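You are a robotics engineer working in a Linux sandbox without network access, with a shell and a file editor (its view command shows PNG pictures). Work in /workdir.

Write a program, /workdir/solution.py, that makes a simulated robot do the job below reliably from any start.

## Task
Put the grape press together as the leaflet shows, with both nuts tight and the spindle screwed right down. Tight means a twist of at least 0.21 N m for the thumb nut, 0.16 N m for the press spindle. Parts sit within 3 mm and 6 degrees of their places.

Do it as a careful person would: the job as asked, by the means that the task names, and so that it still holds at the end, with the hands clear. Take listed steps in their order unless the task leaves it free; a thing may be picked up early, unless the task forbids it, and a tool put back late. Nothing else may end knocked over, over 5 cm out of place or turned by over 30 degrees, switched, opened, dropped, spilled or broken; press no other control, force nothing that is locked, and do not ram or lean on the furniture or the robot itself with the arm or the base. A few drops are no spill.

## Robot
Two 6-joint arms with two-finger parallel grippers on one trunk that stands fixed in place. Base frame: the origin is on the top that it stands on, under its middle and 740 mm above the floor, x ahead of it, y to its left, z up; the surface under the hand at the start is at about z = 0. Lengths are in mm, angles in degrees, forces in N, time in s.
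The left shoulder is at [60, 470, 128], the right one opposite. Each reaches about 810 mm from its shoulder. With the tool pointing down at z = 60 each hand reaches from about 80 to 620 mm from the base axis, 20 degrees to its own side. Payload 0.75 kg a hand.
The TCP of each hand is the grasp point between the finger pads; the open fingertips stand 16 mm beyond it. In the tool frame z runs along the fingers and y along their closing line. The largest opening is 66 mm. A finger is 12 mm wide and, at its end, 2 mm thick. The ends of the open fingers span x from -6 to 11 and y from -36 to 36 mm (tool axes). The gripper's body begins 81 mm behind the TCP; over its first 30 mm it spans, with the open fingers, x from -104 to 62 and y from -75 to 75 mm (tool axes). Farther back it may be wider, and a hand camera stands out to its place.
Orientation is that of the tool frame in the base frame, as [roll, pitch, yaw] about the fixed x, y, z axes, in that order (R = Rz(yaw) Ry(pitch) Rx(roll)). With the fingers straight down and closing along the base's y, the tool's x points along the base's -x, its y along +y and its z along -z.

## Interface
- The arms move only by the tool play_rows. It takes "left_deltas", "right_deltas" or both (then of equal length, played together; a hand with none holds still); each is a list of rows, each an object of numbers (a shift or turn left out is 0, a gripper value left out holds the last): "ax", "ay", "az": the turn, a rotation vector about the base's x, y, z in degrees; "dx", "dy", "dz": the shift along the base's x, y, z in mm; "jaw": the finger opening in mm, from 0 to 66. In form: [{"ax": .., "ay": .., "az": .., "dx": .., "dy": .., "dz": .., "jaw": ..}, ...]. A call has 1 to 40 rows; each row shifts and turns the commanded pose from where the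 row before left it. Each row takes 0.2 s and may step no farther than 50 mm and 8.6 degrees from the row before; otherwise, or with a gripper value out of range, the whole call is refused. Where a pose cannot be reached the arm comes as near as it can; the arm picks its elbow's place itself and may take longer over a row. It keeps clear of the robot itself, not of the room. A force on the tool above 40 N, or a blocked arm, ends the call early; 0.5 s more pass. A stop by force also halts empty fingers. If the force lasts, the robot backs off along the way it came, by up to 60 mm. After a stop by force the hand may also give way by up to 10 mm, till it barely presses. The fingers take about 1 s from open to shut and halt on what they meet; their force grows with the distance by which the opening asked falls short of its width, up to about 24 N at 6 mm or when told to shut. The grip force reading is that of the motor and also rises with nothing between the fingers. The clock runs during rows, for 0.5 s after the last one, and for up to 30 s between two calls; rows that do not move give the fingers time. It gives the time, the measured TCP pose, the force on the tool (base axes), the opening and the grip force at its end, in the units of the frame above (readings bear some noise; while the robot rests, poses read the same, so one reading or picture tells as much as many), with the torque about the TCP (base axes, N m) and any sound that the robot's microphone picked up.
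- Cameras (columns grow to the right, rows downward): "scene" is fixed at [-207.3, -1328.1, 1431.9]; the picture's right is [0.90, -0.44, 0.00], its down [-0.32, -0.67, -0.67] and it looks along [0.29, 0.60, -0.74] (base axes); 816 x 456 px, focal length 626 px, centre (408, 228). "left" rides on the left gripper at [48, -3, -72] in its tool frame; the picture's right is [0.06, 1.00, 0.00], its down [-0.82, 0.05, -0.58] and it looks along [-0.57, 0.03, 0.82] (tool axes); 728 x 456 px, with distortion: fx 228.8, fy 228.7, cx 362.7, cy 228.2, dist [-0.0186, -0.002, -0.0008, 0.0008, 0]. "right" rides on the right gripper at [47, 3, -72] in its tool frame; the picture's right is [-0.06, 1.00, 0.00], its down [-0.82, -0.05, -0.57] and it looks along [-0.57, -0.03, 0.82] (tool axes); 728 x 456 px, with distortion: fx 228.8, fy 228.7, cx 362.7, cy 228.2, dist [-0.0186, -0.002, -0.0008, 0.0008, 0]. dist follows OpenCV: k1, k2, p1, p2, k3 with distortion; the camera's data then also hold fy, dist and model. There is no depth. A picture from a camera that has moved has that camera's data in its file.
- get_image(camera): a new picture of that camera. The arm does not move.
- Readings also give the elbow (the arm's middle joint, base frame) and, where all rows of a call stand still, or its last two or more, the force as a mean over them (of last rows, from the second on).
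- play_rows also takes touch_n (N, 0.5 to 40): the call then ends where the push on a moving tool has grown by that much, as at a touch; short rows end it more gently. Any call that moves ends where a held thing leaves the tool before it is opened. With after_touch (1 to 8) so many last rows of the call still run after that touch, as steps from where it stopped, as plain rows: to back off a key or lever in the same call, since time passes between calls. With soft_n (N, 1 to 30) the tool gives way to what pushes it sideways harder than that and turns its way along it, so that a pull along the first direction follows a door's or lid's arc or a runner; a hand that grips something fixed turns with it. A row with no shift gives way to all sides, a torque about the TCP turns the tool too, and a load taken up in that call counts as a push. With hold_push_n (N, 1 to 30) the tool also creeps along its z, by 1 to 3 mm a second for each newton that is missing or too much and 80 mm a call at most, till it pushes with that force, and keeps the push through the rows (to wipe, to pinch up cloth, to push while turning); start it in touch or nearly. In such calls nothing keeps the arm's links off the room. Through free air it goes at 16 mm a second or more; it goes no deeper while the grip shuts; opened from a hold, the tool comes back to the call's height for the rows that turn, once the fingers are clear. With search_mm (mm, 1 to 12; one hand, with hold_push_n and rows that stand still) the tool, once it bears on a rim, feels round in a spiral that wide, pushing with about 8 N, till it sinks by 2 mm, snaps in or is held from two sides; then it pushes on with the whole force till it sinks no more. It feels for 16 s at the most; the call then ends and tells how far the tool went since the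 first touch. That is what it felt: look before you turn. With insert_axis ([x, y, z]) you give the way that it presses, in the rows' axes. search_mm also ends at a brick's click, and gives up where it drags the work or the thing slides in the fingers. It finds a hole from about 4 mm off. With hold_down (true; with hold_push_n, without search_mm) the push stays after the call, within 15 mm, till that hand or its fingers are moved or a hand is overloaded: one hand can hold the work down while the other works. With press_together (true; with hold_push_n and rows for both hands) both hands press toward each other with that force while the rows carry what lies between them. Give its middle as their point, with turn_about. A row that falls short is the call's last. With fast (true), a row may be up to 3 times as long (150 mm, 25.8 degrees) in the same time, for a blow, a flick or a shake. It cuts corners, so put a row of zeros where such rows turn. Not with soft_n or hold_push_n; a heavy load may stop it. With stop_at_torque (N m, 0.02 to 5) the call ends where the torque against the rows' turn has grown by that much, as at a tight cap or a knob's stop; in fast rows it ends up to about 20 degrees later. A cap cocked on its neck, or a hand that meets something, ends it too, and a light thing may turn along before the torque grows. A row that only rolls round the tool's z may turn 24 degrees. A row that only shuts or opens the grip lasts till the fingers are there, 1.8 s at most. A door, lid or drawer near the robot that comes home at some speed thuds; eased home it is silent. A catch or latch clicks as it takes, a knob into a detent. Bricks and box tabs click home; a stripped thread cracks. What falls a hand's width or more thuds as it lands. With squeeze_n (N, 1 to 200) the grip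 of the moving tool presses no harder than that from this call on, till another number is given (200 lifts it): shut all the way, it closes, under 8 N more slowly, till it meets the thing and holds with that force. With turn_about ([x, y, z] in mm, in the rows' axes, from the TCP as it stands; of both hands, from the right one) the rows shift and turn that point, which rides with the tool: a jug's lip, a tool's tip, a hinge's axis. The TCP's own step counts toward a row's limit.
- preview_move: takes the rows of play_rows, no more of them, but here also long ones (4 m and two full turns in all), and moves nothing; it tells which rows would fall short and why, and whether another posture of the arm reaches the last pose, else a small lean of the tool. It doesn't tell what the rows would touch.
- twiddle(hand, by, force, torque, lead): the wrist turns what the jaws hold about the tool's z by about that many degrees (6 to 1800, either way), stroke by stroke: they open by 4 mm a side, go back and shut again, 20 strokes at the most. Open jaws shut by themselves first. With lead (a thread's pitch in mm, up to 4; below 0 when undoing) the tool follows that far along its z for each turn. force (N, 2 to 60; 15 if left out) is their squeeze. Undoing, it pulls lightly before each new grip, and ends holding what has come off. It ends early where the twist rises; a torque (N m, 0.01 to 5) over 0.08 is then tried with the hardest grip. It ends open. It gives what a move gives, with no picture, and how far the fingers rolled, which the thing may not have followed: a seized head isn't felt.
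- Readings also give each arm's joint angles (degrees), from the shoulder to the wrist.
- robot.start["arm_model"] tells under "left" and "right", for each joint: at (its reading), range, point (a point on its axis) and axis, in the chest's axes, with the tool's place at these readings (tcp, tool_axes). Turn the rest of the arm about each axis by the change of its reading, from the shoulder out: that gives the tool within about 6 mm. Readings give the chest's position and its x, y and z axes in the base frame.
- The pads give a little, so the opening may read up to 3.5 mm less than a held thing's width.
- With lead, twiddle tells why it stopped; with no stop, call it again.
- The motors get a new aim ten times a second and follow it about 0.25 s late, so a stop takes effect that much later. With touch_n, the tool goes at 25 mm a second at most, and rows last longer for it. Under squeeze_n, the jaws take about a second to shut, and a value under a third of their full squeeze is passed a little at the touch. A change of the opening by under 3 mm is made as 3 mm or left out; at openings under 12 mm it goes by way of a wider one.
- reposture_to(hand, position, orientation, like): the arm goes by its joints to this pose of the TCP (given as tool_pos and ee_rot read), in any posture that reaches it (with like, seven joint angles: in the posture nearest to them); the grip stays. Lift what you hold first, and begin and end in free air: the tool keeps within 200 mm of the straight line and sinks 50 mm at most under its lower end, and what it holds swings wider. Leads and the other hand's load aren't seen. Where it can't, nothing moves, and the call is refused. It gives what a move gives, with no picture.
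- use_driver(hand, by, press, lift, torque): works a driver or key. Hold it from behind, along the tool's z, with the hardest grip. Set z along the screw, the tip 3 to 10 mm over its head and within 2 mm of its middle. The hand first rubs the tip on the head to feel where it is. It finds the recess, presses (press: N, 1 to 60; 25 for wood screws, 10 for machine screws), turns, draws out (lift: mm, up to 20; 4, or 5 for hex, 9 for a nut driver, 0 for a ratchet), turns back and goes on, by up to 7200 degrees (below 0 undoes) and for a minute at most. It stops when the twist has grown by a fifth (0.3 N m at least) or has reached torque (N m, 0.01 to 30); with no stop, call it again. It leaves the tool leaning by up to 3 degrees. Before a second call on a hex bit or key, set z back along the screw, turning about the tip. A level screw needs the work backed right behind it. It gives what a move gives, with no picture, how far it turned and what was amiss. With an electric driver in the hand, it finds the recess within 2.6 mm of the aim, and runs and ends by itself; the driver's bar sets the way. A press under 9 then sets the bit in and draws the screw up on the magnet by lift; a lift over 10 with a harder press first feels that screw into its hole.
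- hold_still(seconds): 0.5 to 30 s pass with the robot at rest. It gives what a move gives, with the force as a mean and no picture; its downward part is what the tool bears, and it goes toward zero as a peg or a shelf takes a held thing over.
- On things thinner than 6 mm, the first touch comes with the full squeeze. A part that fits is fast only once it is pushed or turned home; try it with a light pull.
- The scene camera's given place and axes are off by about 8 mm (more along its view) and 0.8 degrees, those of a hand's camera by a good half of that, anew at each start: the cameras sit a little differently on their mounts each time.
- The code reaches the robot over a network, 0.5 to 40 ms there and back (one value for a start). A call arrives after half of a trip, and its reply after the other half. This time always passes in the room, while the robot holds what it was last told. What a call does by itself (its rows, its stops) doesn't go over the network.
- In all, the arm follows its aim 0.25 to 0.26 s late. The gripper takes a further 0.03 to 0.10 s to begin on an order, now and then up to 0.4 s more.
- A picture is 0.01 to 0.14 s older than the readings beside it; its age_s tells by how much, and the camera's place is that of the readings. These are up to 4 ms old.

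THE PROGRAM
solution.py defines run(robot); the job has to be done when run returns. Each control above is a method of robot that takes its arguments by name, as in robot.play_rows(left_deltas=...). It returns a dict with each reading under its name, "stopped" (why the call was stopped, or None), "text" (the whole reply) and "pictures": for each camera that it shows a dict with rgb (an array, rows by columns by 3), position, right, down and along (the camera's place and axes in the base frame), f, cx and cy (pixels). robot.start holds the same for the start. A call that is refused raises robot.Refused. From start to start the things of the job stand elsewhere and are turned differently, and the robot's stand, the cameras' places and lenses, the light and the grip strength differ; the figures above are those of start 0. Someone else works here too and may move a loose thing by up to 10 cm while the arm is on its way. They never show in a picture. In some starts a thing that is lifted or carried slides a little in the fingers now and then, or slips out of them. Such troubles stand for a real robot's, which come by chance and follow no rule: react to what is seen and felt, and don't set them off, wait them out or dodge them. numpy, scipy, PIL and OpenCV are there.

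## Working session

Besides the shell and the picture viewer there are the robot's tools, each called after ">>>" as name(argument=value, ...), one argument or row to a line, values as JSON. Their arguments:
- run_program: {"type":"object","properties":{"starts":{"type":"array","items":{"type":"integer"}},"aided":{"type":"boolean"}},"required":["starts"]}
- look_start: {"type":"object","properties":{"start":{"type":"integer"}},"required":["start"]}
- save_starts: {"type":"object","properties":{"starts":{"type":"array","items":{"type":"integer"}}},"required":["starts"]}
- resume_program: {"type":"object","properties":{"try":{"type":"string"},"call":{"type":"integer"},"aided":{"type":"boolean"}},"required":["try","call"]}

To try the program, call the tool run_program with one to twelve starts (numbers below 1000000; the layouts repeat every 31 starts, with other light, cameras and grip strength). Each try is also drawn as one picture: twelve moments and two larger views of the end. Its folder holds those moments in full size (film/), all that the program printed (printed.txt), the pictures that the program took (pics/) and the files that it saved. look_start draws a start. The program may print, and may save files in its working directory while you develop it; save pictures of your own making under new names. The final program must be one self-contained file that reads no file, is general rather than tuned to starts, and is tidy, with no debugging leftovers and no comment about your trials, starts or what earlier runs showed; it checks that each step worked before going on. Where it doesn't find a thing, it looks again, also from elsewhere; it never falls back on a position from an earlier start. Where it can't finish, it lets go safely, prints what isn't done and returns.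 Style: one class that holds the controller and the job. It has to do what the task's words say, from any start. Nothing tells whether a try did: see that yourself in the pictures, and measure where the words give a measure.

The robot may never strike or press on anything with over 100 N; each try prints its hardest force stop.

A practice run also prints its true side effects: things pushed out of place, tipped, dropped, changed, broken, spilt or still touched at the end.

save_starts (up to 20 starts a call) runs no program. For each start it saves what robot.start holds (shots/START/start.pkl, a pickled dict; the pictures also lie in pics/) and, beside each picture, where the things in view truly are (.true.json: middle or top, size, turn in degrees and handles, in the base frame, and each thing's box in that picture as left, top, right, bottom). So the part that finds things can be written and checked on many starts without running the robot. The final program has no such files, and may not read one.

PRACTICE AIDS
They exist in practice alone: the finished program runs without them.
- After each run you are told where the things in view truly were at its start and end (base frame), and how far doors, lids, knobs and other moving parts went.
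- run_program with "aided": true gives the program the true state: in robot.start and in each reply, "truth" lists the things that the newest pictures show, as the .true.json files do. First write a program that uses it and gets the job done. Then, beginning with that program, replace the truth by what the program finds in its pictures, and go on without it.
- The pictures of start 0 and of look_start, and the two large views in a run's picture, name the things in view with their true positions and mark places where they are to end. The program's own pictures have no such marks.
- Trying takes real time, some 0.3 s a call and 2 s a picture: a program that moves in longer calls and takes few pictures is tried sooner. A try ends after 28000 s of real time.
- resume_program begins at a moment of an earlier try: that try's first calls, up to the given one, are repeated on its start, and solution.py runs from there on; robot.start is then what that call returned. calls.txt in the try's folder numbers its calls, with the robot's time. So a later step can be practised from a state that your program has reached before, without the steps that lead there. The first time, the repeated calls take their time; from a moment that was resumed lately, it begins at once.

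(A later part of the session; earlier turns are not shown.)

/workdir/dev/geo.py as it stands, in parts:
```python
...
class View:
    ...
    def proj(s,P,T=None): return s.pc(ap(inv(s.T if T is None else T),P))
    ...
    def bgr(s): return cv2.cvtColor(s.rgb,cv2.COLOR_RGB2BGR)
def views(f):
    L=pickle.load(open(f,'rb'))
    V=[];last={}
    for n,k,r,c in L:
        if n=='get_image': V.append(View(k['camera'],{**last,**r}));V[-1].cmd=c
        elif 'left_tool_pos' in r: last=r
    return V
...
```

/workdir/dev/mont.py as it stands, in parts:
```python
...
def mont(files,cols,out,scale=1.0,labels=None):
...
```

```bash
cd /workdir; ls; ls dev runs shots; cat dev/base.py
```

```text
dev
pics
runs
shots
solution.py
start0
tmp
dev:
a6.py
base.py
f_pan.py
geo.py
k1.pkl
k1.py
k2.py
k3.pkl
k3.py
k4.py
k5.pkl
k5.py
k6.py
m_pan.py
mont.py
pan.pkl

runs:
002_start1
003_start0
004_start0
005_start0
006_start31
007_start0
008_start13

shots:
0
1
10
11
12
13
14
15
2
3
4
5
6
7
8
9
import numpy as np, cv2, pickle, time
from scipy.spatial.transform import Rotation as Rot
def rpy(a): return Rot.from_euler('xyz',a,degrees=True).as_matrix()
def rv(v): return Rot.from_rotvec(np.radians(v)).as_matrix()
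def logv(R): return np.degrees(Rot.from_matrix(R).as_rotvec())
class Dev:
    def __init__(s,robot):
        s.r=robot; s.last=robot.start; s.log=[]; s.cmd={}
        for h in('left','right'): s.cmd[h]=s.pose(h)
    def pose(s,h): return np.array(s.last[h+'_tool_pos'],float),rpy(s.last[h+'_ee_rot'])
    def call(s,name,**k):
        t=time.time()
        r=getattr(s.r,name)(**k)
        if 'left_tool_pos' in r: s.last=r
        s.log.append((name,k,r,{h:(p.copy(),R.copy()) for h,(p,R) in s.cmd.items()}))
        return r
    def show(s,h,tag=''):
        r=s.last;p,R=s.pose(h);pc,Rc=s.cmd[h]
        print(tag,h,'t',r['time'],'p',p,'err',(p-pc).round(1),logv(R@Rc.T).round(1),'F',r[h+'_force'],'T',r[h+'_ft_torque'],'gap',r[h+'_finger_gap'],r[h+'_finger_force'],'q',r[h+'_joint angles'],r['stopped'],list(r.get('pictures',{})))
    def go(s,h,p=None,R=None,jaw=None,step=30,astep=8,hold=0,**k):
        p0,R0=s.cmd[h]; p=p0 if p is None else np.array(p,float); R=R0 if R is None else R
        for t in np.linspace(0,1,8):
            q=ik(h,p0+(p-p0)*t,rv(logv(R@R0.T)*t)@R0)
            if q is None or q[3]<4 or q[1]>69 or q[5]>124 or abs(q[6])>174 or abs(q[4])>174 or q[3]>170: print('SKIP',h,p,q);return None
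        w=logv(R@R0.T); n=max(1,int(np.ceil(max(np.linalg.norm(p-p0)/step,np.linalg.norm(w)/astep))))
        row=dict(zip(['dx','dy','dz','ax','ay','az'],[float(x) for x in np.r_[(p-p0)/n,w/n]]))
        if jaw is not None: row['jaw']=jaw
        s.cmd[h]=(p,R)
        rows=[row]*n+[{'dx':0.}]*hold
        while rows:
            r=s.call('play_rows',**{h+'_deltas':rows[:40]},**k); rows=rows[40:]
            if r['stopped']: print(r['stopped']);s.cmd[h]=s.pose(h);break
        return r
    def pic(s,c): return s.call('get_image',camera=c)
    def save(s,n='log.pkl'): pickle.dump(s.log,open(n,'wb'))
def Rx(a): c,s=np.cos(a),np.sin(a); return np.array([[1,0,0],[0,c,-s],[0,s,c]])
def Ry(a): c,s=np.cos(a),np.sin(a); return np.array([[c,0,s],[0,1,0],[-s,0,c]])
def Rz(a): c,s=np.cos(a),np.sin(a); return np.array([[c,-s,0],[s,c,0],[0,0,1]])
def down(yaw,tilt=0):
    "tool down; yaw = azimuth toward which the camera looks (-tool x); tilt>0 points fingers toward that azimuth"
    return Rz(np.radians(yaw))@Ry(np.radians(-tilt))@np.diag([-1.,1,-1])
SG={'left':-1,'right':1}
def fk(h,q):
    q=np.radians(q); sg=SG[h]
    A=Rz(sg*q[0]); p=np.array([60,-470*sg,128.])
    p=p+A@Ry(q[1])@[60,0,300]
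    B=A@Ry(q[1]+q[3]-np.pi/2); p=p+B@[300,0,0]
    C=B@Rx(sg*q[4])@Ry(q[5])@Rx(sg*q[6])
    R=C@np.array([[0,0,1],[0,1,0],[-1,0,0.]])
    return p+200*R[:,2],R
def ik(h,p,R,q0=None):
    sg=SG[h];w=np.array(p,float)-200*R[:,2]-[60,-470*sg,128]
    az=np.arctan2(w[1],w[0]);r=np.hypot(w[0],w[1]);L=np.hypot(r,w[2]);A=np.hypot(60,300)
    if L>A+300 : return None
    up=np.arctan2(w[2],r)+np.arccos((A*A+L*L-300**2)/(2*A*L))
    q1=np.pi/2-up-np.arctan2(60,300)
    f=-np.arctan2(w[2]-A*np.sin(up),r-A*np.cos(up))
    M=(Rz(az)@Ry(f)).T@R@np.array([[0,0,1],[0,1,0],[-1,0,0.]]).T
    b=np.arccos(np.clip(M[0,0],-1,1));a=np.arctan2(M[1,0],-M[2,0]);c=np.arctan2(M[0,1],M[0,2])
    return np.degrees([sg*az,q1,0,f-q1+np.pi/2,sg*a,b,sg*c])
def jac(h,q):
    p,R=fk(h,q);J=[]
    for j in(0,1,3,4,5,6):
        d=np.array(q,float);d[j]+=.01;p2,R2=fk(h,d);J.append(np.r_[(p2-p)/1000,np.radians(logv(R2@R.T))]/np.radians(.01))
    return np.array(J).T
```

```bash
cd /workdir; cat dev/geo.py; cat dev/m_pan.py; cat dev/mont.py
```

```text
import numpy as np, cv2, pickle
from base import *
from mont import mont
from scipy.optimize import least_squares
def T_(R=np.eye(3),p=(0,0,0)):
    T=np.eye(4);T[:3,:3]=R;T[:3,3]=p;return T
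def inv(T): return T_(T[:3,:3].T,-T[:3,:3].T@T[:3,3])
def ap(T,P): return np.asarray(P)@T[:3,:3].T+T[:3,3]
def tw(x): return T_(rv(x[3:6]),x[:3])
def untw(T): return np.r_[T[:3,3],logv(T[:3,:3])]
class View:
    def __init__(s,cam,r):
        d=r['pictures'][cam]; s.cam=cam; s.rgb=d['rgb']; s.r={k:v for k,v in r.items() if k!='pictures'}
        R=np.c_[d['right'],d['down'],d['along']];u,_,v=np.linalg.svd(R)
        s.T0=T_(u@v,d['position']); s.T=s.T0.copy()
        s.f=np.array([d['f'],d.get('fy',d['f'])]);s.c=np.array([d['cx'],d['cy']]);s.k=d.get('dist',np.zeros(5))
        s.im=cv2.GaussianBlur(s.rgb.astype(np.float32),(0,0),0.6)
        if cam!='scene':
            s.q=np.array(r[cam+'_joint angles']); s.tool=T_(rpy(r[cam+'_ee_rot']),r[cam+'_tool_pos']); s.gap=r[cam+'_finger_gap']
    def pc(s,X):
        x=X[...,0]/X[...,2];y=X[...,1]/X[...,2];r2=x*x+y*y;k=s.k
        g=1+k[0]*r2+k[1]*r2*r2
        return np.stack([x*g+2*k[2]*x*y+k[3]*(r2+2*x*x),y*g+k[2]*(r2+2*y*y)+2*k[3]*x*y],-1)*s.f+s.c
    def proj(s,P,T=None): return s.pc(ap(inv(s.T if T is None else T),P))
    def rayc(s,uv):
        uv=np.atleast_2d(uv).astype(float);x=(uv-s.c)/s.f
        for _ in range(12): x=x+(uv-s.pc(np.c_[x,np.ones(len(x))]))/s.f
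        return np.c_[x,np.ones(len(x))]
    def hit(s,uv,z):
        d=s.rayc(uv)@s.T[:3,:3].T; return s.T[:3,3]+d*((z-s.T[2,3])/d[:,2])[:,None]
    def bgr(s): return cv2.cvtColor(s.rgb,cv2.COLOR_RGB2BGR)
def views(f):
    L=pickle.load(open(f,'rb'))
    V=[];last={}
    for n,k,r,c in L:
        if n=='get_image': V.append(View(k['camera'],{**last,**r}));V[-1].cmd=c
        elif 'left_tool_pos' in r: last=r
    return V
def seg(a,b,n=None,m=0.12,step=3.):
    a=np.array(a,float);b=np.array(b,float);L=np.linalg.norm(b-a)
    n=n or max(2,int(L/step));t=np.linspace(m,1-m,n)[:,None]
    return np.c_[a+t*(b-a),np.tile((b-a)/L,(n,1))]
def circ(c,r,n=48,a0=0,a1=360):
    a=np.radians(np.linspace(a0,a1,n,endpoint=False)+(a1-a0)/n/2)
    return np.c_[c[0]+r*np.cos(a),c[1]+r*np.sin(a),np.full(n,c[2]),-np.sin(a),np.cos(a),0*a]
def cyl(a,b,r,eye,n=8):
    a=np.array(a,float);b=np.array(b,float);u=(b-a)/np.linalg.norm(b-a)
    e=eye-a;e=e-u*(e@u);d=np.linalg.norm(e);e/=d;w=np.cross(u,e);c=min(r/d,1);s=np.sqrt(1-c*c)
    return np.vstack([seg(a+r*(c*e+k*s*w),b+r*(c*e+k*s*w),n) for k in(1,-1)])
def mv(T,E): return np.c_[ap(T,E[:,:3]),E[:,3:6]@T[:3,:3].T]
def fingers_mask(v):
    m=(v.im.max(2)<62)&(v.im[...,0]-v.im[...,2]<22)
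    m=cv2.morphologyEx(m.astype(np.uint8),cv2.MORPH_OPEN,np.ones((5,5),np.uint8))
    n,l=cv2.connectedComponents(m);keep=set(l[-40:].ravel())-{0}
    return cv2.dilate(np.isin(l,list(keep)).astype(np.uint8),np.ones((9,9),np.uint8))>0
def search(v,E,rad,T=None,mask=None,thr=5):
    "returns found px, normals, ok"
    X=ap(inv(v.T if T is None else T),E[:,:3])
    p=v.proj(E[:,:3],T);t=v.proj(E[:,:3]+0.2*E[:,3:6],T)-p;t/=np.linalg.norm(t,axis=1)[:,None]+1e-9
    n=np.c_[-t[:,1],t[:,0]];s=np.arange(-rad-1,rad+1.01,0.5)
    h,w=v.rgb.shape[:2]
    ok=(X[:,2]>10)&(np.hypot(X[:,0],X[:,1])<2.4*X[:,2])&(p[:,0]>3)&(p[:,0]<w-4)&(p[:,1]>3)&(p[:,1]<h-4)
    p=np.where(ok[:,None],p,10)
    if mask is not None: ok&=~mask[p[:,1].astype(int),p[:,0].astype(int)]
    pr=0
    for k in(-1,0,1):
        q=(p[:,None]+s[None,:,None]*n[:,None]+k*t[:,None]).astype(np.float32)
        pr=pr+cv2.remap(v.im,q[...,0],q[...,1],cv2.INTER_CUBIC,borderMode=cv2.BORDER_REPLICATE)/3
    g=np.linalg.norm(pr[:,2:]-pr[:,:-2],axis=2);s=s[1:-1]
    pk=(g[:,1:-1]>=g[:,:-2])&(g[:,1:-1]>g[:,2:])
    sc=np.where(pk,g[:,1:-1]*np.exp(-0.5*(s[1:-1]/(0.6*rad))**2),0);j=sc.argmax(1)+1;i=np.arange(len(j))
    a,b,c=g[i,j-1],g[i,j],g[i,j+1];d=s[j]+0.25*(a-c)/(a-2*b+c-1e-9)
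    ok&=(sc.max(1)>0)&(b>thr)
    return p+d[:,None]*n,n,ok
def draw(v,E,sc=2,T=None,im=None,col=(0,255,0),crop=None):
    if im is None: im=cv2.resize(v.bgr(),None,fx=sc,fy=sc,interpolation=cv2.INTER_CUBIC)
    X=ap(inv(v.T if T is None else T),E[:,:3]);E=E[(X[:,2]>5)&(np.hypot(X[:,0],X[:,1])<2.4*X[:,2])]
    for u in v.proj(E[:,:3],T): cv2.circle(im,tuple(int(x) for x in (u*sc+(sc-1)/2)*16),12,col,-1,cv2.LINE_AA,4)
    return im
def zoom(v,x0,y0,x1,y1,sc=4,gamma=1):
    im=cv2.resize(v.bgr()[y0:y1,x0:x1],None,fx=sc,fy=sc,interpolation=cv2.INTER_CUBIC)
    im=(255*(im/255.)**gamma).astype(np.uint8)
    for x in range((x0+19)//20*20,x1,20):
        X=int((x-x0+.5)*sc);cv2.line(im,(X,0),(X,8),(0,255,255));cv2.putText(im,str(x),(X-12,20),0,.35,(0,255,255))
        for y in range((y0+19)//20*20,y1,20): cv2.circle(im,(X,int((y-y0+.5)*sc)),1,(255,255,0),-1)
    for y in range((y0+19)//20*20,y1,20):
        Y=int((y-y0+.5)*sc);cv2.putText(im,str(y),(0,Y+4),0,.35,(0,255,255))
    return im
def coarse(v,E,mask,rad=16):
    "shift search by turning the camera"
    gx=cv2.Sobel(cv2.GaussianBlur(v.im,(0,0),.8),cv2.CV_32F,1,0)/8;gy=cv2.Sobel(cv2.GaussianBlur(v.im,(0,0),.8),cv2.CV_32F,0,1)/8
    best=None;h,w=mask.shape
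    X=ap(inv(v.T),E[:,:3]);E=E[(X[:,2]>10)&(np.hypot(X[:,0],X[:,1])<2.2*X[:,2])]
    p=v.proj(E[:,:3]);t=v.proj(E[:,:3]+.2*E[:,3:6])-p;t/=np.linalg.norm(t,axis=1)[:,None]+1e-9
    for a in np.arange(-rad,rad+1)/4:
        for b in np.arange(-rad,rad+1)/4:
            T=v.T@tw([0,0,0,a,b,0]);p=np.round(v.proj(E[:,:3],T)).astype(int)
            ok=(p[:,0]>=0)&(p[:,0]<w)&(p[:,1]>=0)&(p[:,1]<h);x,y=p[ok].T
            g=np.linalg.norm(-gx[y,x]*t[ok,1:2]+gy[y,x]*t[ok,0:1],axis=1)
            sc=(np.minimum(g,15)*~mask[y,x]).sum()
            if best is None or sc>best[0]: best=(sc,T)
    v.T=best[1]
def bundle(V,model,D,free,rads,prior=None,pw=(1/20,1/8),scale=.4,fixcam=False):
    "model(D,eye)->world edges; refines v.T and D[free]"
    for rad in rads:
        obs=[]
        for v in V:
            if not hasattr(v,'mask'): v.mask=fingers_mask(v)
            obs.append(search(v,model(D,v.T[:3,3]),rad,mask=v.mask))
        for it in range(3):
            nf=len(free);n=nf+6*len(V);H=np.zeros((n,n));b=np.zeros(n);allr=[]
            for k,(v,(q,nn,ok)) in enumerate(zip(V,obs)):
                f=lambda D_,T:((v.proj(model(D_,v.T[:3,3])[ok,:3],T)-q[ok])*nn[ok]).sum(1)
                r=f(D,v.T);E=model(D,v.T[:3,3])[ok,:3]
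                J=[(f({**D,x:D[x]+.01},v.T)-r)/.01 for x in free]+[(((v.proj(E,v.T@tw(np.eye(6)[j]*.01))-q[ok])*nn[ok]).sum(1)-r)/.01 for j in range(6)]
                J=np.array(J).T;sc=max(scale,rad/6);w=1/(1+(r/sc)**2)/sc**2
                ix=np.r_[:nf,nf+6*k:nf+6*k+6];H[np.ix_(ix,ix)]+=J.T@(J*w[:,None]);b[ix]-=J.T@(w*r)
                W=np.repeat(pw,3)**2*(1e8 if fixcam else 1);i6=ix[nf:];H[i6,i6]+=W
                if not fixcam: b[i6]-=W*untw(inv(v.T0)@v.T)
                allr.append(r);v.res=np.median(abs(r)) if len(r) else 0;v.n=len(r)
            H[range(nf),range(nf)]+=1e-2
            x=np.linalg.solve(H,b)
            for j,nm in enumerate(free): D[nm]+=x[j]
            for k,v in enumerate(V): v.T=v.T@tw(x[nf+6*k:nf+6*k+6])
    print('med res',np.median(abs(np.concatenate(allr))).round(3),{k:round(float(D[k]),2) for k in D})
def plot(series,out,cols=3,size=(620,300)):
    "series: list of (title,[(x,y),...])"
    ims=[];C=[(255,0,0),(0,0,255),(0,150,0),(0,150,255),(150,0,150),(0,0,0)]
    for t,S in series:
        im=np.full((size[1],size[0],3),255,np.uint8);X=np.concatenate([s[0] for s in S]);Y=np.concatenate([s[1] for s in S])
        x0,x1,y0,y1=X.min(),X.max()+1e-9,Y.min(),Y.max()+1e-9
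        f=lambda x,y:(int(40+(x-x0)/(x1-x0)*(size[0]-50)),int(size[1]-15-(y-y0)/(y1-y0)*(size[1]-40)))
        for y in np.linspace(y0,y1,5): cv2.line(im,f(x0,y),f(x1,y),(220,220,220));cv2.putText(im,'%.2f'%y,(0,f(x0,y)[1]),0,.35,(0,0,0))
        for x in np.linspace(x0,x1,5): cv2.putText(im,'%.1f'%x,(f(x,y0)[0]-15,size[1]-3),0,.35,(0,0,0))
        for s,c in zip(S,C):
            P=[f(x,y) for x,y in zip(*s[:2])]
            if len(s)<3: cv2.polylines(im,[np.array(P)],False,c)
            for p in P: cv2.circle(im,p,2,c,-1)
        cv2.putText(im,t,(100,14),0,.45,(0,0,0));ims.append(im)
    mont(ims,cols,out,labels=['']*len(ims))
from geo import *
D=dict(a0=58.,a1=62.5,a2=76.,a3=80.,w=14.7,zt=36.,r0=94.,r1=98.,zr=34.,px=118.,lx=131.,lw=13.,zl=36.,pr=7.,zs=150.,sr=4.,sy=124.,sw=18.)
def pan(D,eye):
    g=type('g',(),D);E=[];t=np.tan(np.radians(15))
    for k in range(12):
        T=T_(Rz(np.radians(30*k)))
        e=[seg([a,-w,g.zt],[a,w,g.zt],5) for a,w in((g.a0,g.a0*t),(g.a1,g.w),(g.a2,g.w),(g.a3,g.a3*t))]
        e+=[seg([g.a1,w,g.zt],[g.a2,w,g.zt],3,0.25) for w in(-g.w,g.w)]
        E.append(mv(T,np.vstack(e)))
    E+=[circ([0,0,g.zr],r,60,-75,255) for r in(g.r0,g.r1)]
    for s in(-1,1):
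        E+=[seg([s*g.lx,-g.lw,g.zl],[s*g.lx,g.lw,g.zl],5),cyl([s*g.px,0,60],[s*g.px,0,g.zs],g.pr,eye),cyl([s*g.px,0,g.zs+5],[s*g.px,0,185],g.sr,eye),circ([s*g.px,0,g.zs],g.pr,12),circ([s*g.px,0,188],g.sr,8)]
        E+=[seg([s*100,w,g.zl],[s*g.lx,w,g.zl],5) for w in(-g.lw,g.lw)]
        E+=[seg([s*g.sw,-98,g.zr],[s*g.sw,-g.sy,g.zr],5)]
    return np.vstack(E)
if __name__=='__main__':
    V=views('/workdir/runs/004_start0/log.pkl')
    P=T_(Rz(np.radians(-95)),[370,-117,0])@T_(p=[0,13,0])
    mont([draw(V[i],mv(P,pan(D,ap(inv(P),V[i].T[:3,3]))),2)[:560,200:1200] for i in(0,2,8,11)],2,'/workdir/tmp/a.png')
import sys,cv2,numpy as np
def mont(files,cols,out,scale=1.0,labels=None):
    ims=[cv2.imread(f) if isinstance(f,str) else f for f in files]
    ims=[cv2.resize(i,None,fx=scale,fy=scale,interpolation=cv2.INTER_AREA if scale<1 else cv2.INTER_CUBIC) for i in ims]
    h=max(i.shape[0] for i in ims);w=max(i.shape[1] for i in ims)
    rows=(len(ims)+cols-1)//cols
    M=np.zeros((rows*h,cols*w,3),np.uint8)
    for k,i in enumerate(ims):
        M[k//cols*h:k//cols*h+i.shape[0],k%cols*w:k%cols*w+i.shape[1]]=i
        l=labels[k] if labels else (files[k][-28:] if isinstance(files[k],str) else str(k))
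        cv2.putText(M,l,(k%cols*w+3,k//cols*h+14),0,0.45,(0,255,255),1)
    cv2.imwrite(out,M)
if __name__=='__main__':
    mont(sys.argv[4:],int(sys.argv[2]),sys.argv[1],float(sys.argv[3]))
```

View /workdir/start0/pics/000_scene.png

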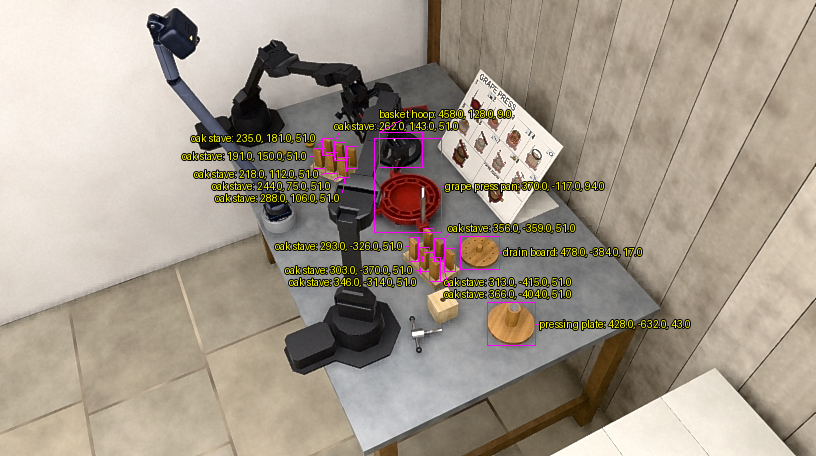

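```bash
cd /workdir/dev; cat k1.py; echo ------; cat k5.py | head -80; python -c "
import pickle
d=pickle.load(open('k1.pkl','rb'));print(type(d), len(d))
"
```

```text
from m_pan import *
np.set_printoptions(linewidth=220,suppress=True)
D,TT=pickle.load(open('pan.pkl','rb'))
V=views('../runs/004_start0/log.pkl');h='right';I=[0,1,3,4,5,6]
idx=list(range(18))+[20]
M=T_(Rot.from_matrix([(inv(V[i].tool)@V[i].T0)[:3,:3] for i in idx]).mean().as_matrix(),np.mean([(inv(V[i].tool)@V[i].T0)[:3,3] for i in idx],0))
print(untw(M));print(np.array([(inv(V[i].tool)@V[i].T0)[:3,3]-M[:3,3] for i in range(22)]).T.round(1))
def pred(x,v):
    t=v.T0@inv(M);q=ik(h,t[:3,3],t[:3,:3]);J=jac(h,q);g=-J[2]
    q[I]+=x[6:12]+np.r_[0,x[12]*g[1],x[13]*g[2],x[14]*g[3],x[14]*g[4],0]
    p,R=fk(h,q);return tw([x[15],x[16],x[17],0,0,x[18]])@T_(R,p)@M@tw(x[:6])
sig=np.r_[[5]*3,[.6]*3,[1]*6,[2]*3,1,1,2,.3]
def res(x): return np.r_[np.concatenate([untw(inv(pred(x,V[i]))@TT[i])/np.repeat([.5,.1],3) for i in idx]),x/sig]
s=least_squares(res,np.zeros(19));print(s.x.round(2));print(np.sqrt(np.diag(np.linalg.inv(s.jac.T@s.jac))).round(2))
print(np.array([untw(inv(pred(s.x,V[i]))@TT[i]) for i in idx]).T.round(2))
pickle.dump([pred(s.x,v) for v in V[:41] if v.cam=='right' or 0],open('k1.pkl','wb')) if 0 else None
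pickle.dump({i:pred(s.x,v) for i,v in enumerate(V) if v.cam=='right'},open('k1.pkl','wb'))
mont([zoom(V[38],140,30,360,230,4),zoom(V[39],220,80,400,280,4),zoom(V[54],220,60,340,170,7),zoom(V[50],280,30,440,180,5)],2,'../tmp/a.png')
------
from k2 import *
V=views('../runs/008_start13/log.pkl');O=pickle.load(open('k3.pkl','rb'))
P=T_(Rz(np.radians(-91)),[347,-37,0])@T_(p=[0,10,0])
for v,o in zip(V,O): v.T=o[2];v.g=o[5]
import geo
K=dict(df=0,dcx=0,dcy=0,dk=0)
old=View.pc
cur={}
def pc(s,X):
    u=old(s,X)-s.c;r2=((u/s.f)**2).sum(-1)[...,None]
    return u*(1+cur['df']/100+cur['dk']/100*r2)+s.c+[cur['dcx'],cur['dcy']]
View.pc=pc
def model(D,eye): cur.update({k:D[k] for k in K});return mv(P,pan(D,ap(inv(P),eye)))
for h in('left','right'):
    D2={**D,**K};good=[v for v in V if v.g>.6 and v.cam==h]
    # keep intrinsics current while differencing
    import numpy as np
    def bundle2(V,D,free,rads):
        for rad in rads:
            obs=[]
            for v in V:
                if not hasattr(v,'mask'): v.mask=fingers_mask(v)
                obs.append(search(v,model(D,v.T[:3,3]),rad,mask=v.mask))
            for it in range(2):
                nf=len(free);n=nf+6*len(V);H=np.eye(n)*1e-3;b=np.zeros(n);allr=[]
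                for k,(v,(q,nn,ok)) in enumerate(zip(V,obs)):
                    f=lambda D_,T:((v.proj(model(D_,v.T[:3,3])[ok,:3],T)-q[ok])*nn[ok]).sum(1)
                    r=f(D,v.T);J=np.array([(f({**D,x:D[x]+.01},v.T)-r)/.01 for x in free]+[(f(D,v.T@tw(np.eye(6)[j]*.01))-r)/.01 for j in range(6)]).T
                    w=1/(1+(r/.3)**2)/.09;ix=np.r_[:nf,nf+6*k:nf+6*k+6];H[np.ix_(ix,ix)]+=J.T@(J*w[:,None]);b[ix]-=J.T@(w*r);allr.append(r)
                x=np.linalg.solve(H,b)
                for j,nm in enumerate(free): D[nm]+=x[j]
                for k,v in enumerate(V): v.T=v.T@tw(x[nf+6*k:nf+6*k+6])
        print(h,np.median(abs(np.concatenate(allr))).round(3),{k:round(float(D[k]),2) for k in D})
    bundle2(good,D2,[k for k in D2 if k not in('r1','sy')],[2.5,2,2,2,1.5,1.5])
    if h=='left': mont([draw(v,model(D2,v.T[:3,3]),2)[:600,300:1200] for v in good[:4]],2,'../tmp/a.png')
pickle.dump([(v.cam,v.T0,v.T,v.tool,v.q,v.g) for v in V],open('k5.pkl','wb'))
<class 'dict'> 40
```

```bash
cd /workdir/dev; cat > t.py <<'E'
from geo import *
V=views('../runs/004_start0/log.pkl')
mont([V[i].bgr()[:300,130:600] for i in(23,25,27,29,31,33,35,36,37,38,39,40)],3,'../tmp/a.png',labels=[str(i) for i in(23,25,27,29,31,33,35,36,37,38,39,40)])
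mont([V[i].bgr()[:300,130:600] for i in(41,43,45,46,47,49,50,51,53,54,55,56)],3,'../tmp/b.png',labels=[str(i) for i in(41,43,45,46,47,49,50,51,53,54,55,56)])
V=views('../runs/007_start0/log.pkl')
I=[20,21,22,23,24,25,26,27,28,29,30,31,32,33]
mont([V[i].bgr()[:300,130:600] for i in I],3,'../tmp/c.png',labels=[str(i) for i in I])
E
python t.py
```

```text
(no output)
```

View /workdir/tmp/a.png

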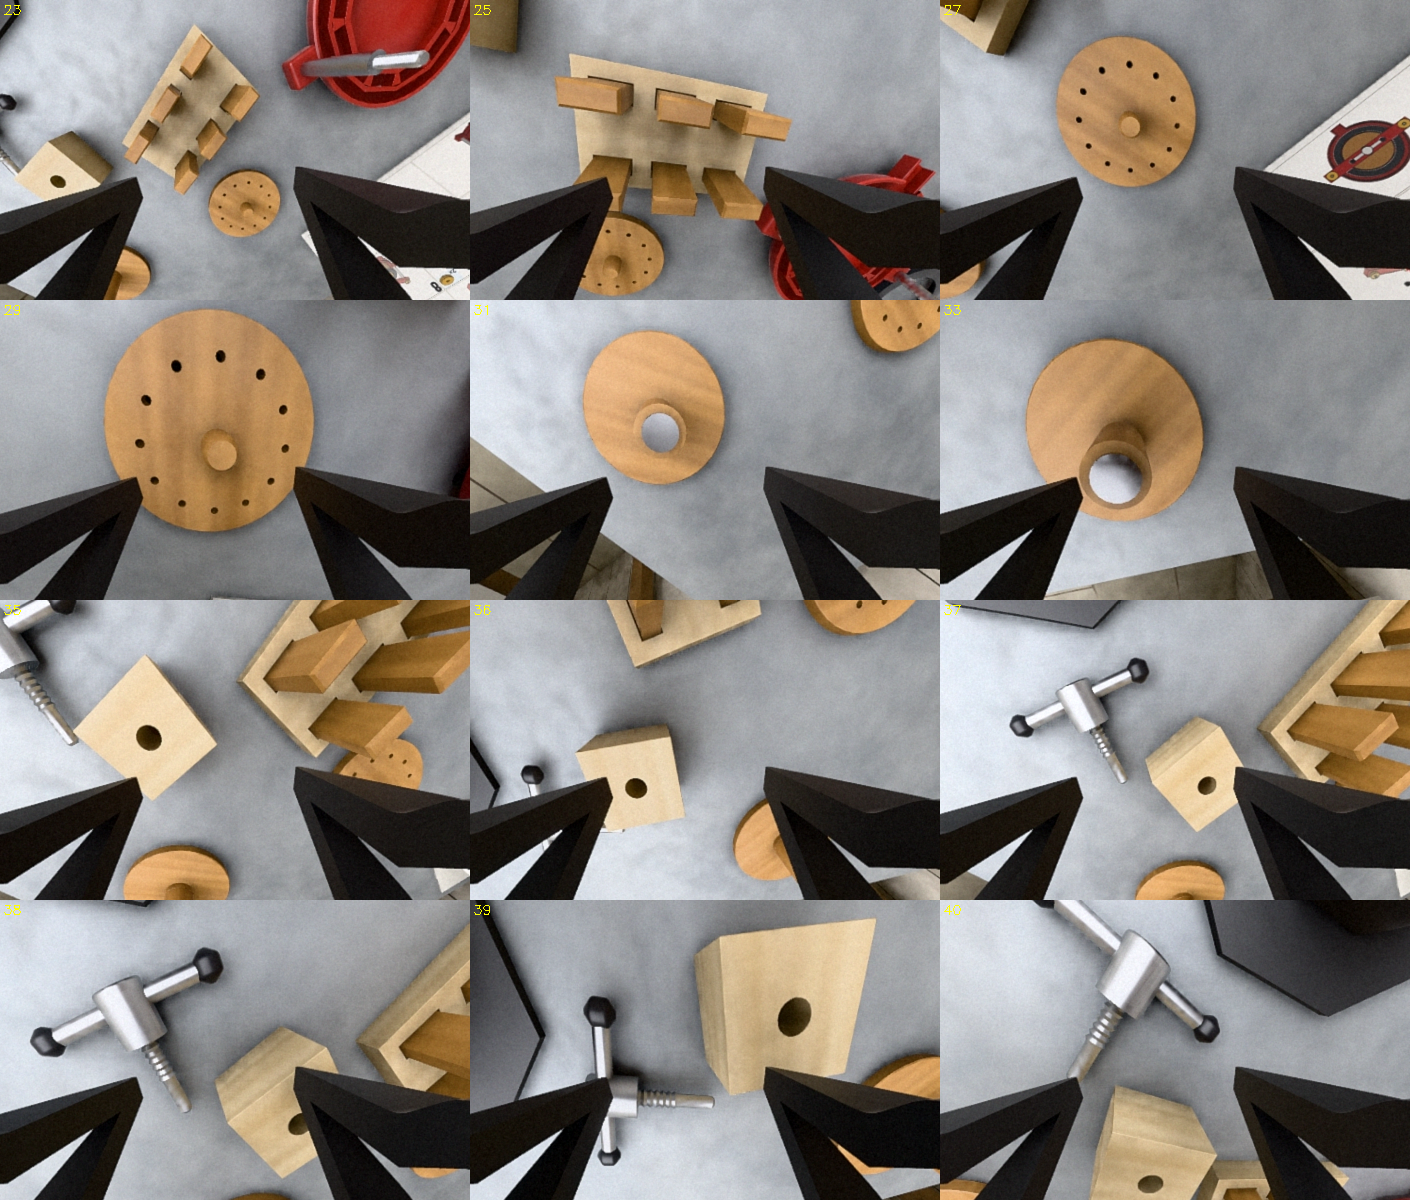

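View /workdir/tmp/b.png

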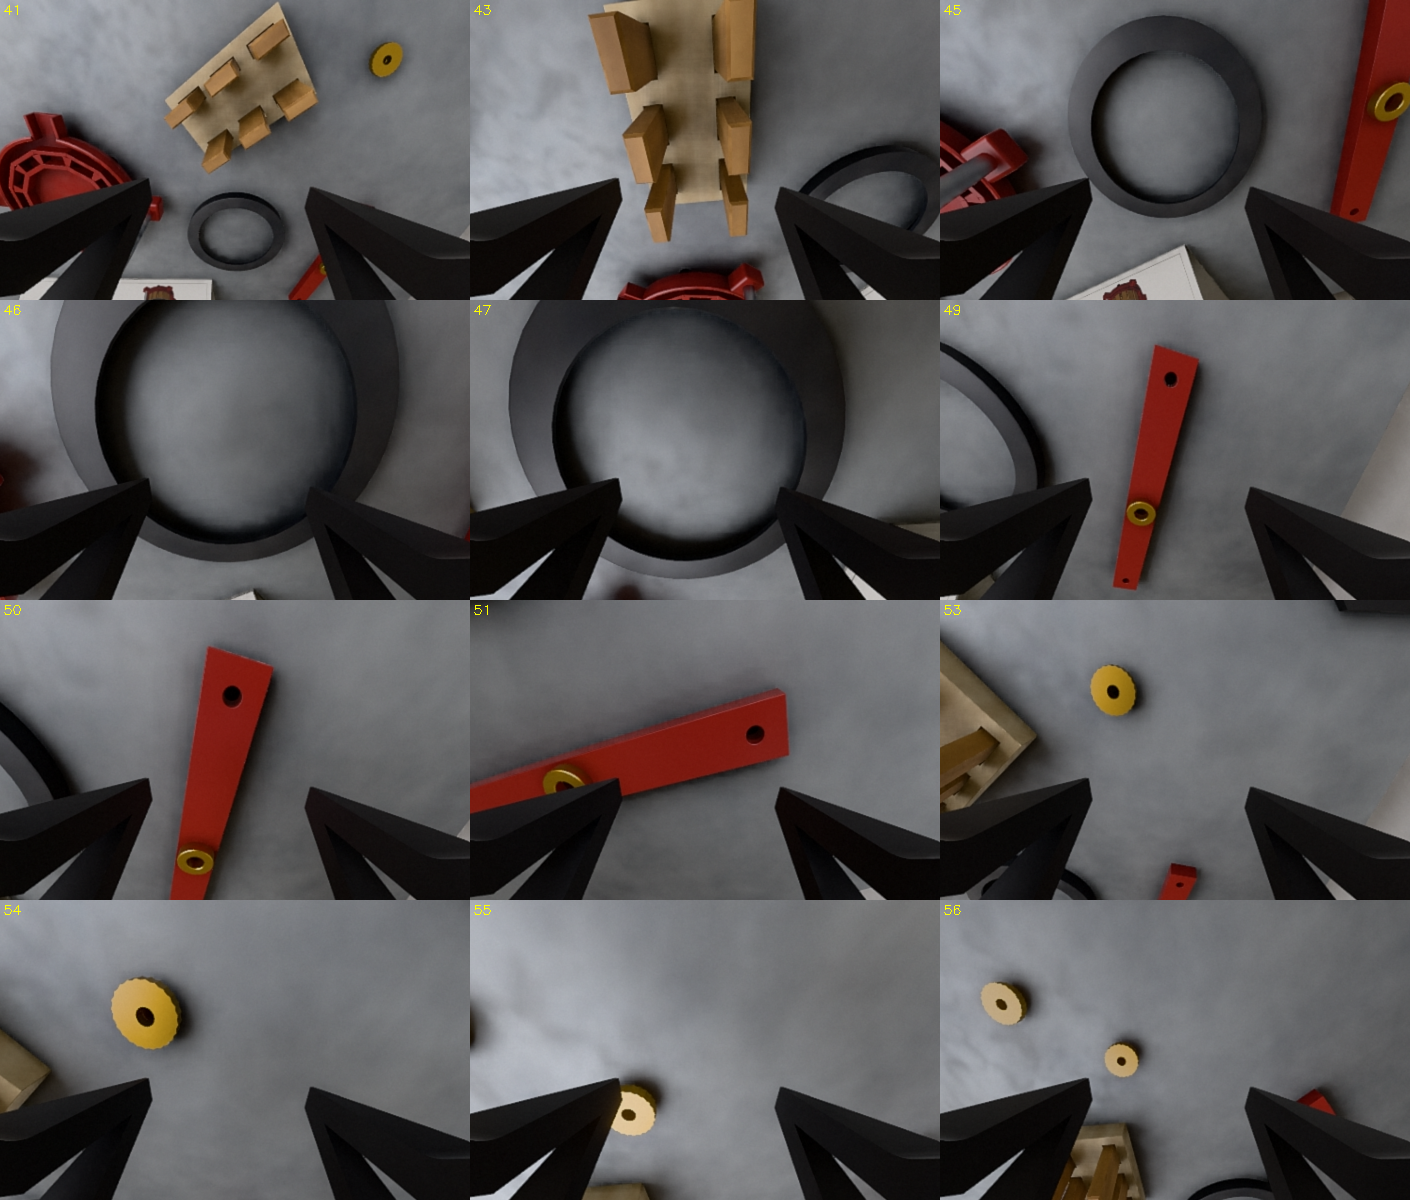

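View /workdir/tmp/c.png

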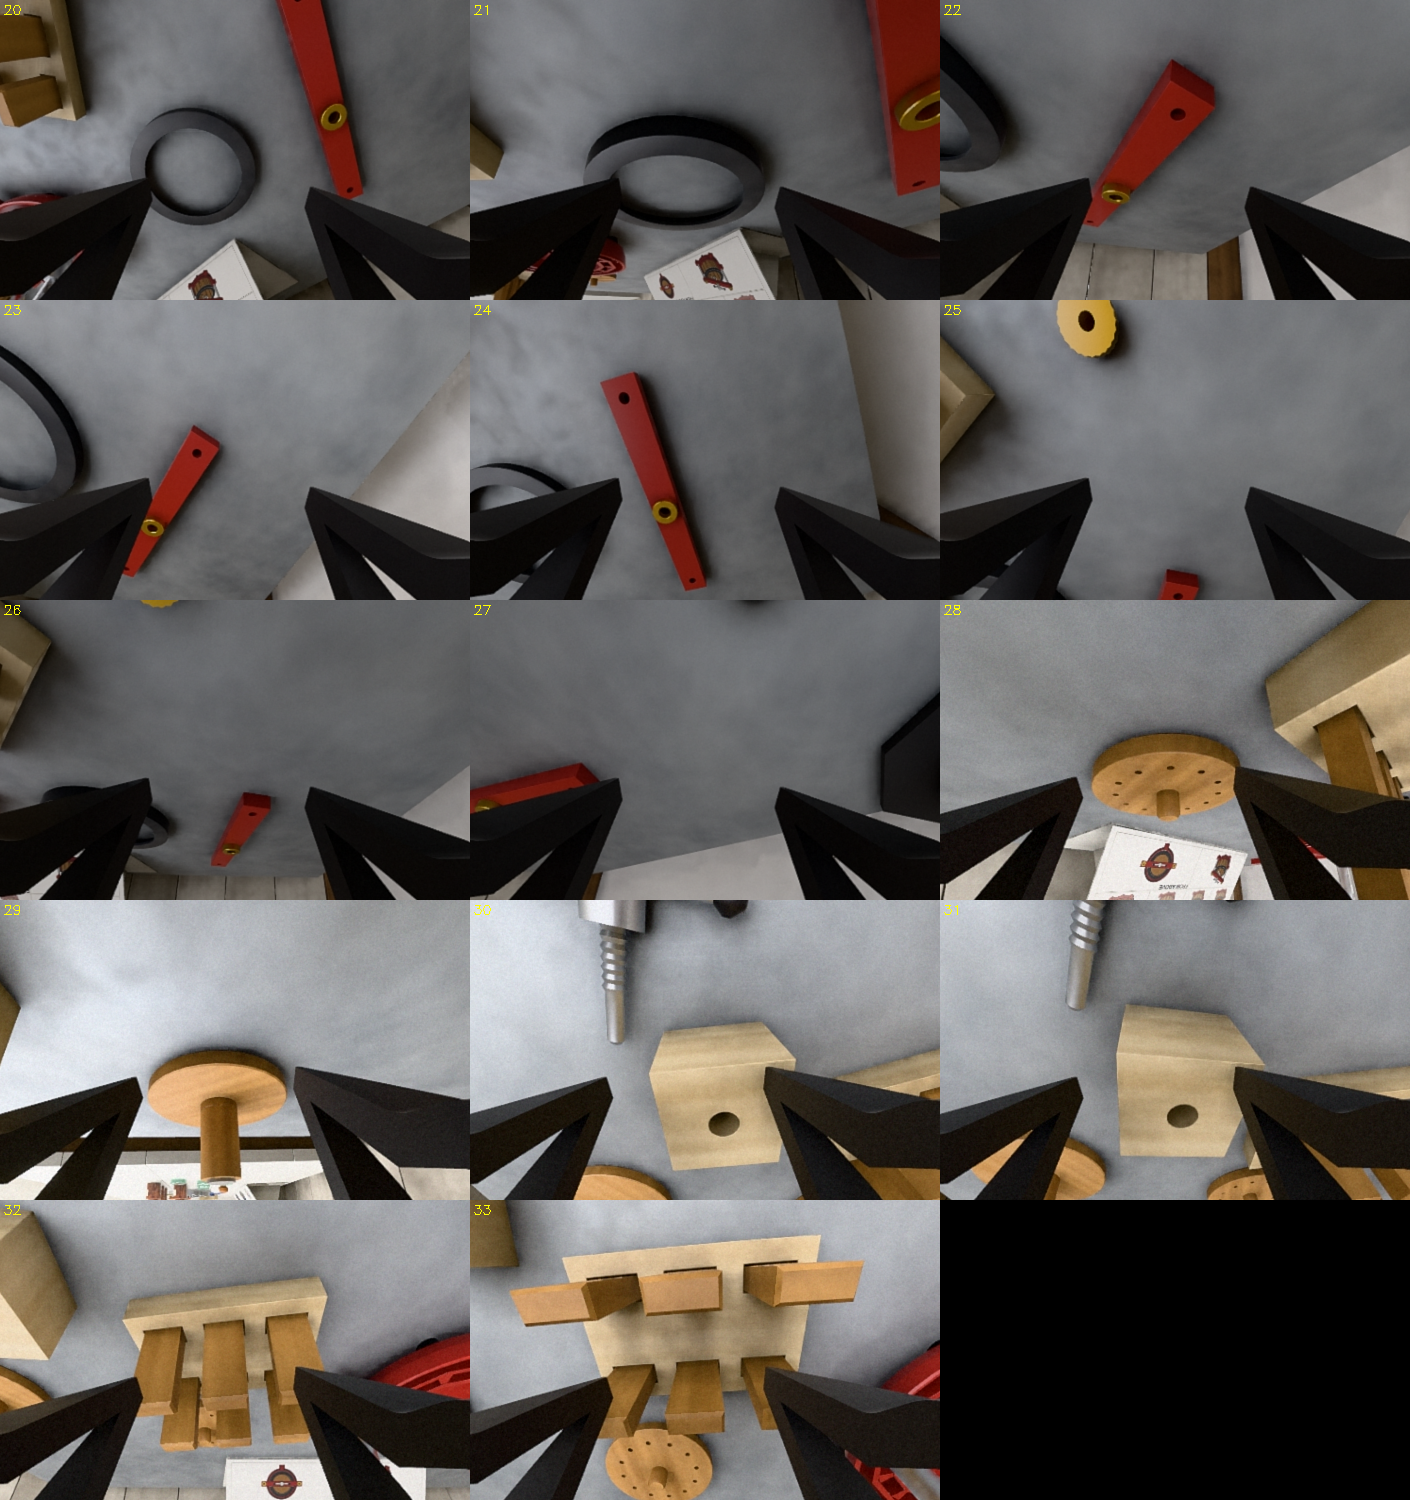

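```bash
cd /workdir/dev; cat > t.py <<'E'
from geo import *
ims=[]
for s in range(16):
    st=pickle.load(open(f'../shots/{s}/start.pkl','rb'));v=View('scene',st)
    X,Y=np.meshgrid(np.arange(850,-150,-4.),np.arange(800,-800,-4.),indexing='ij')
    u=v.proj(np.stack([X,Y,0*X+10],-1)).astype(np.float32)
    im=cv2.remap(v.bgr(),u[...,0],u[...,1],cv2.INTER_CUBIC);ims.append(im)
mont(ims,4,'../tmp/a.png')
E
python t.py
```

```text
(no output)
```

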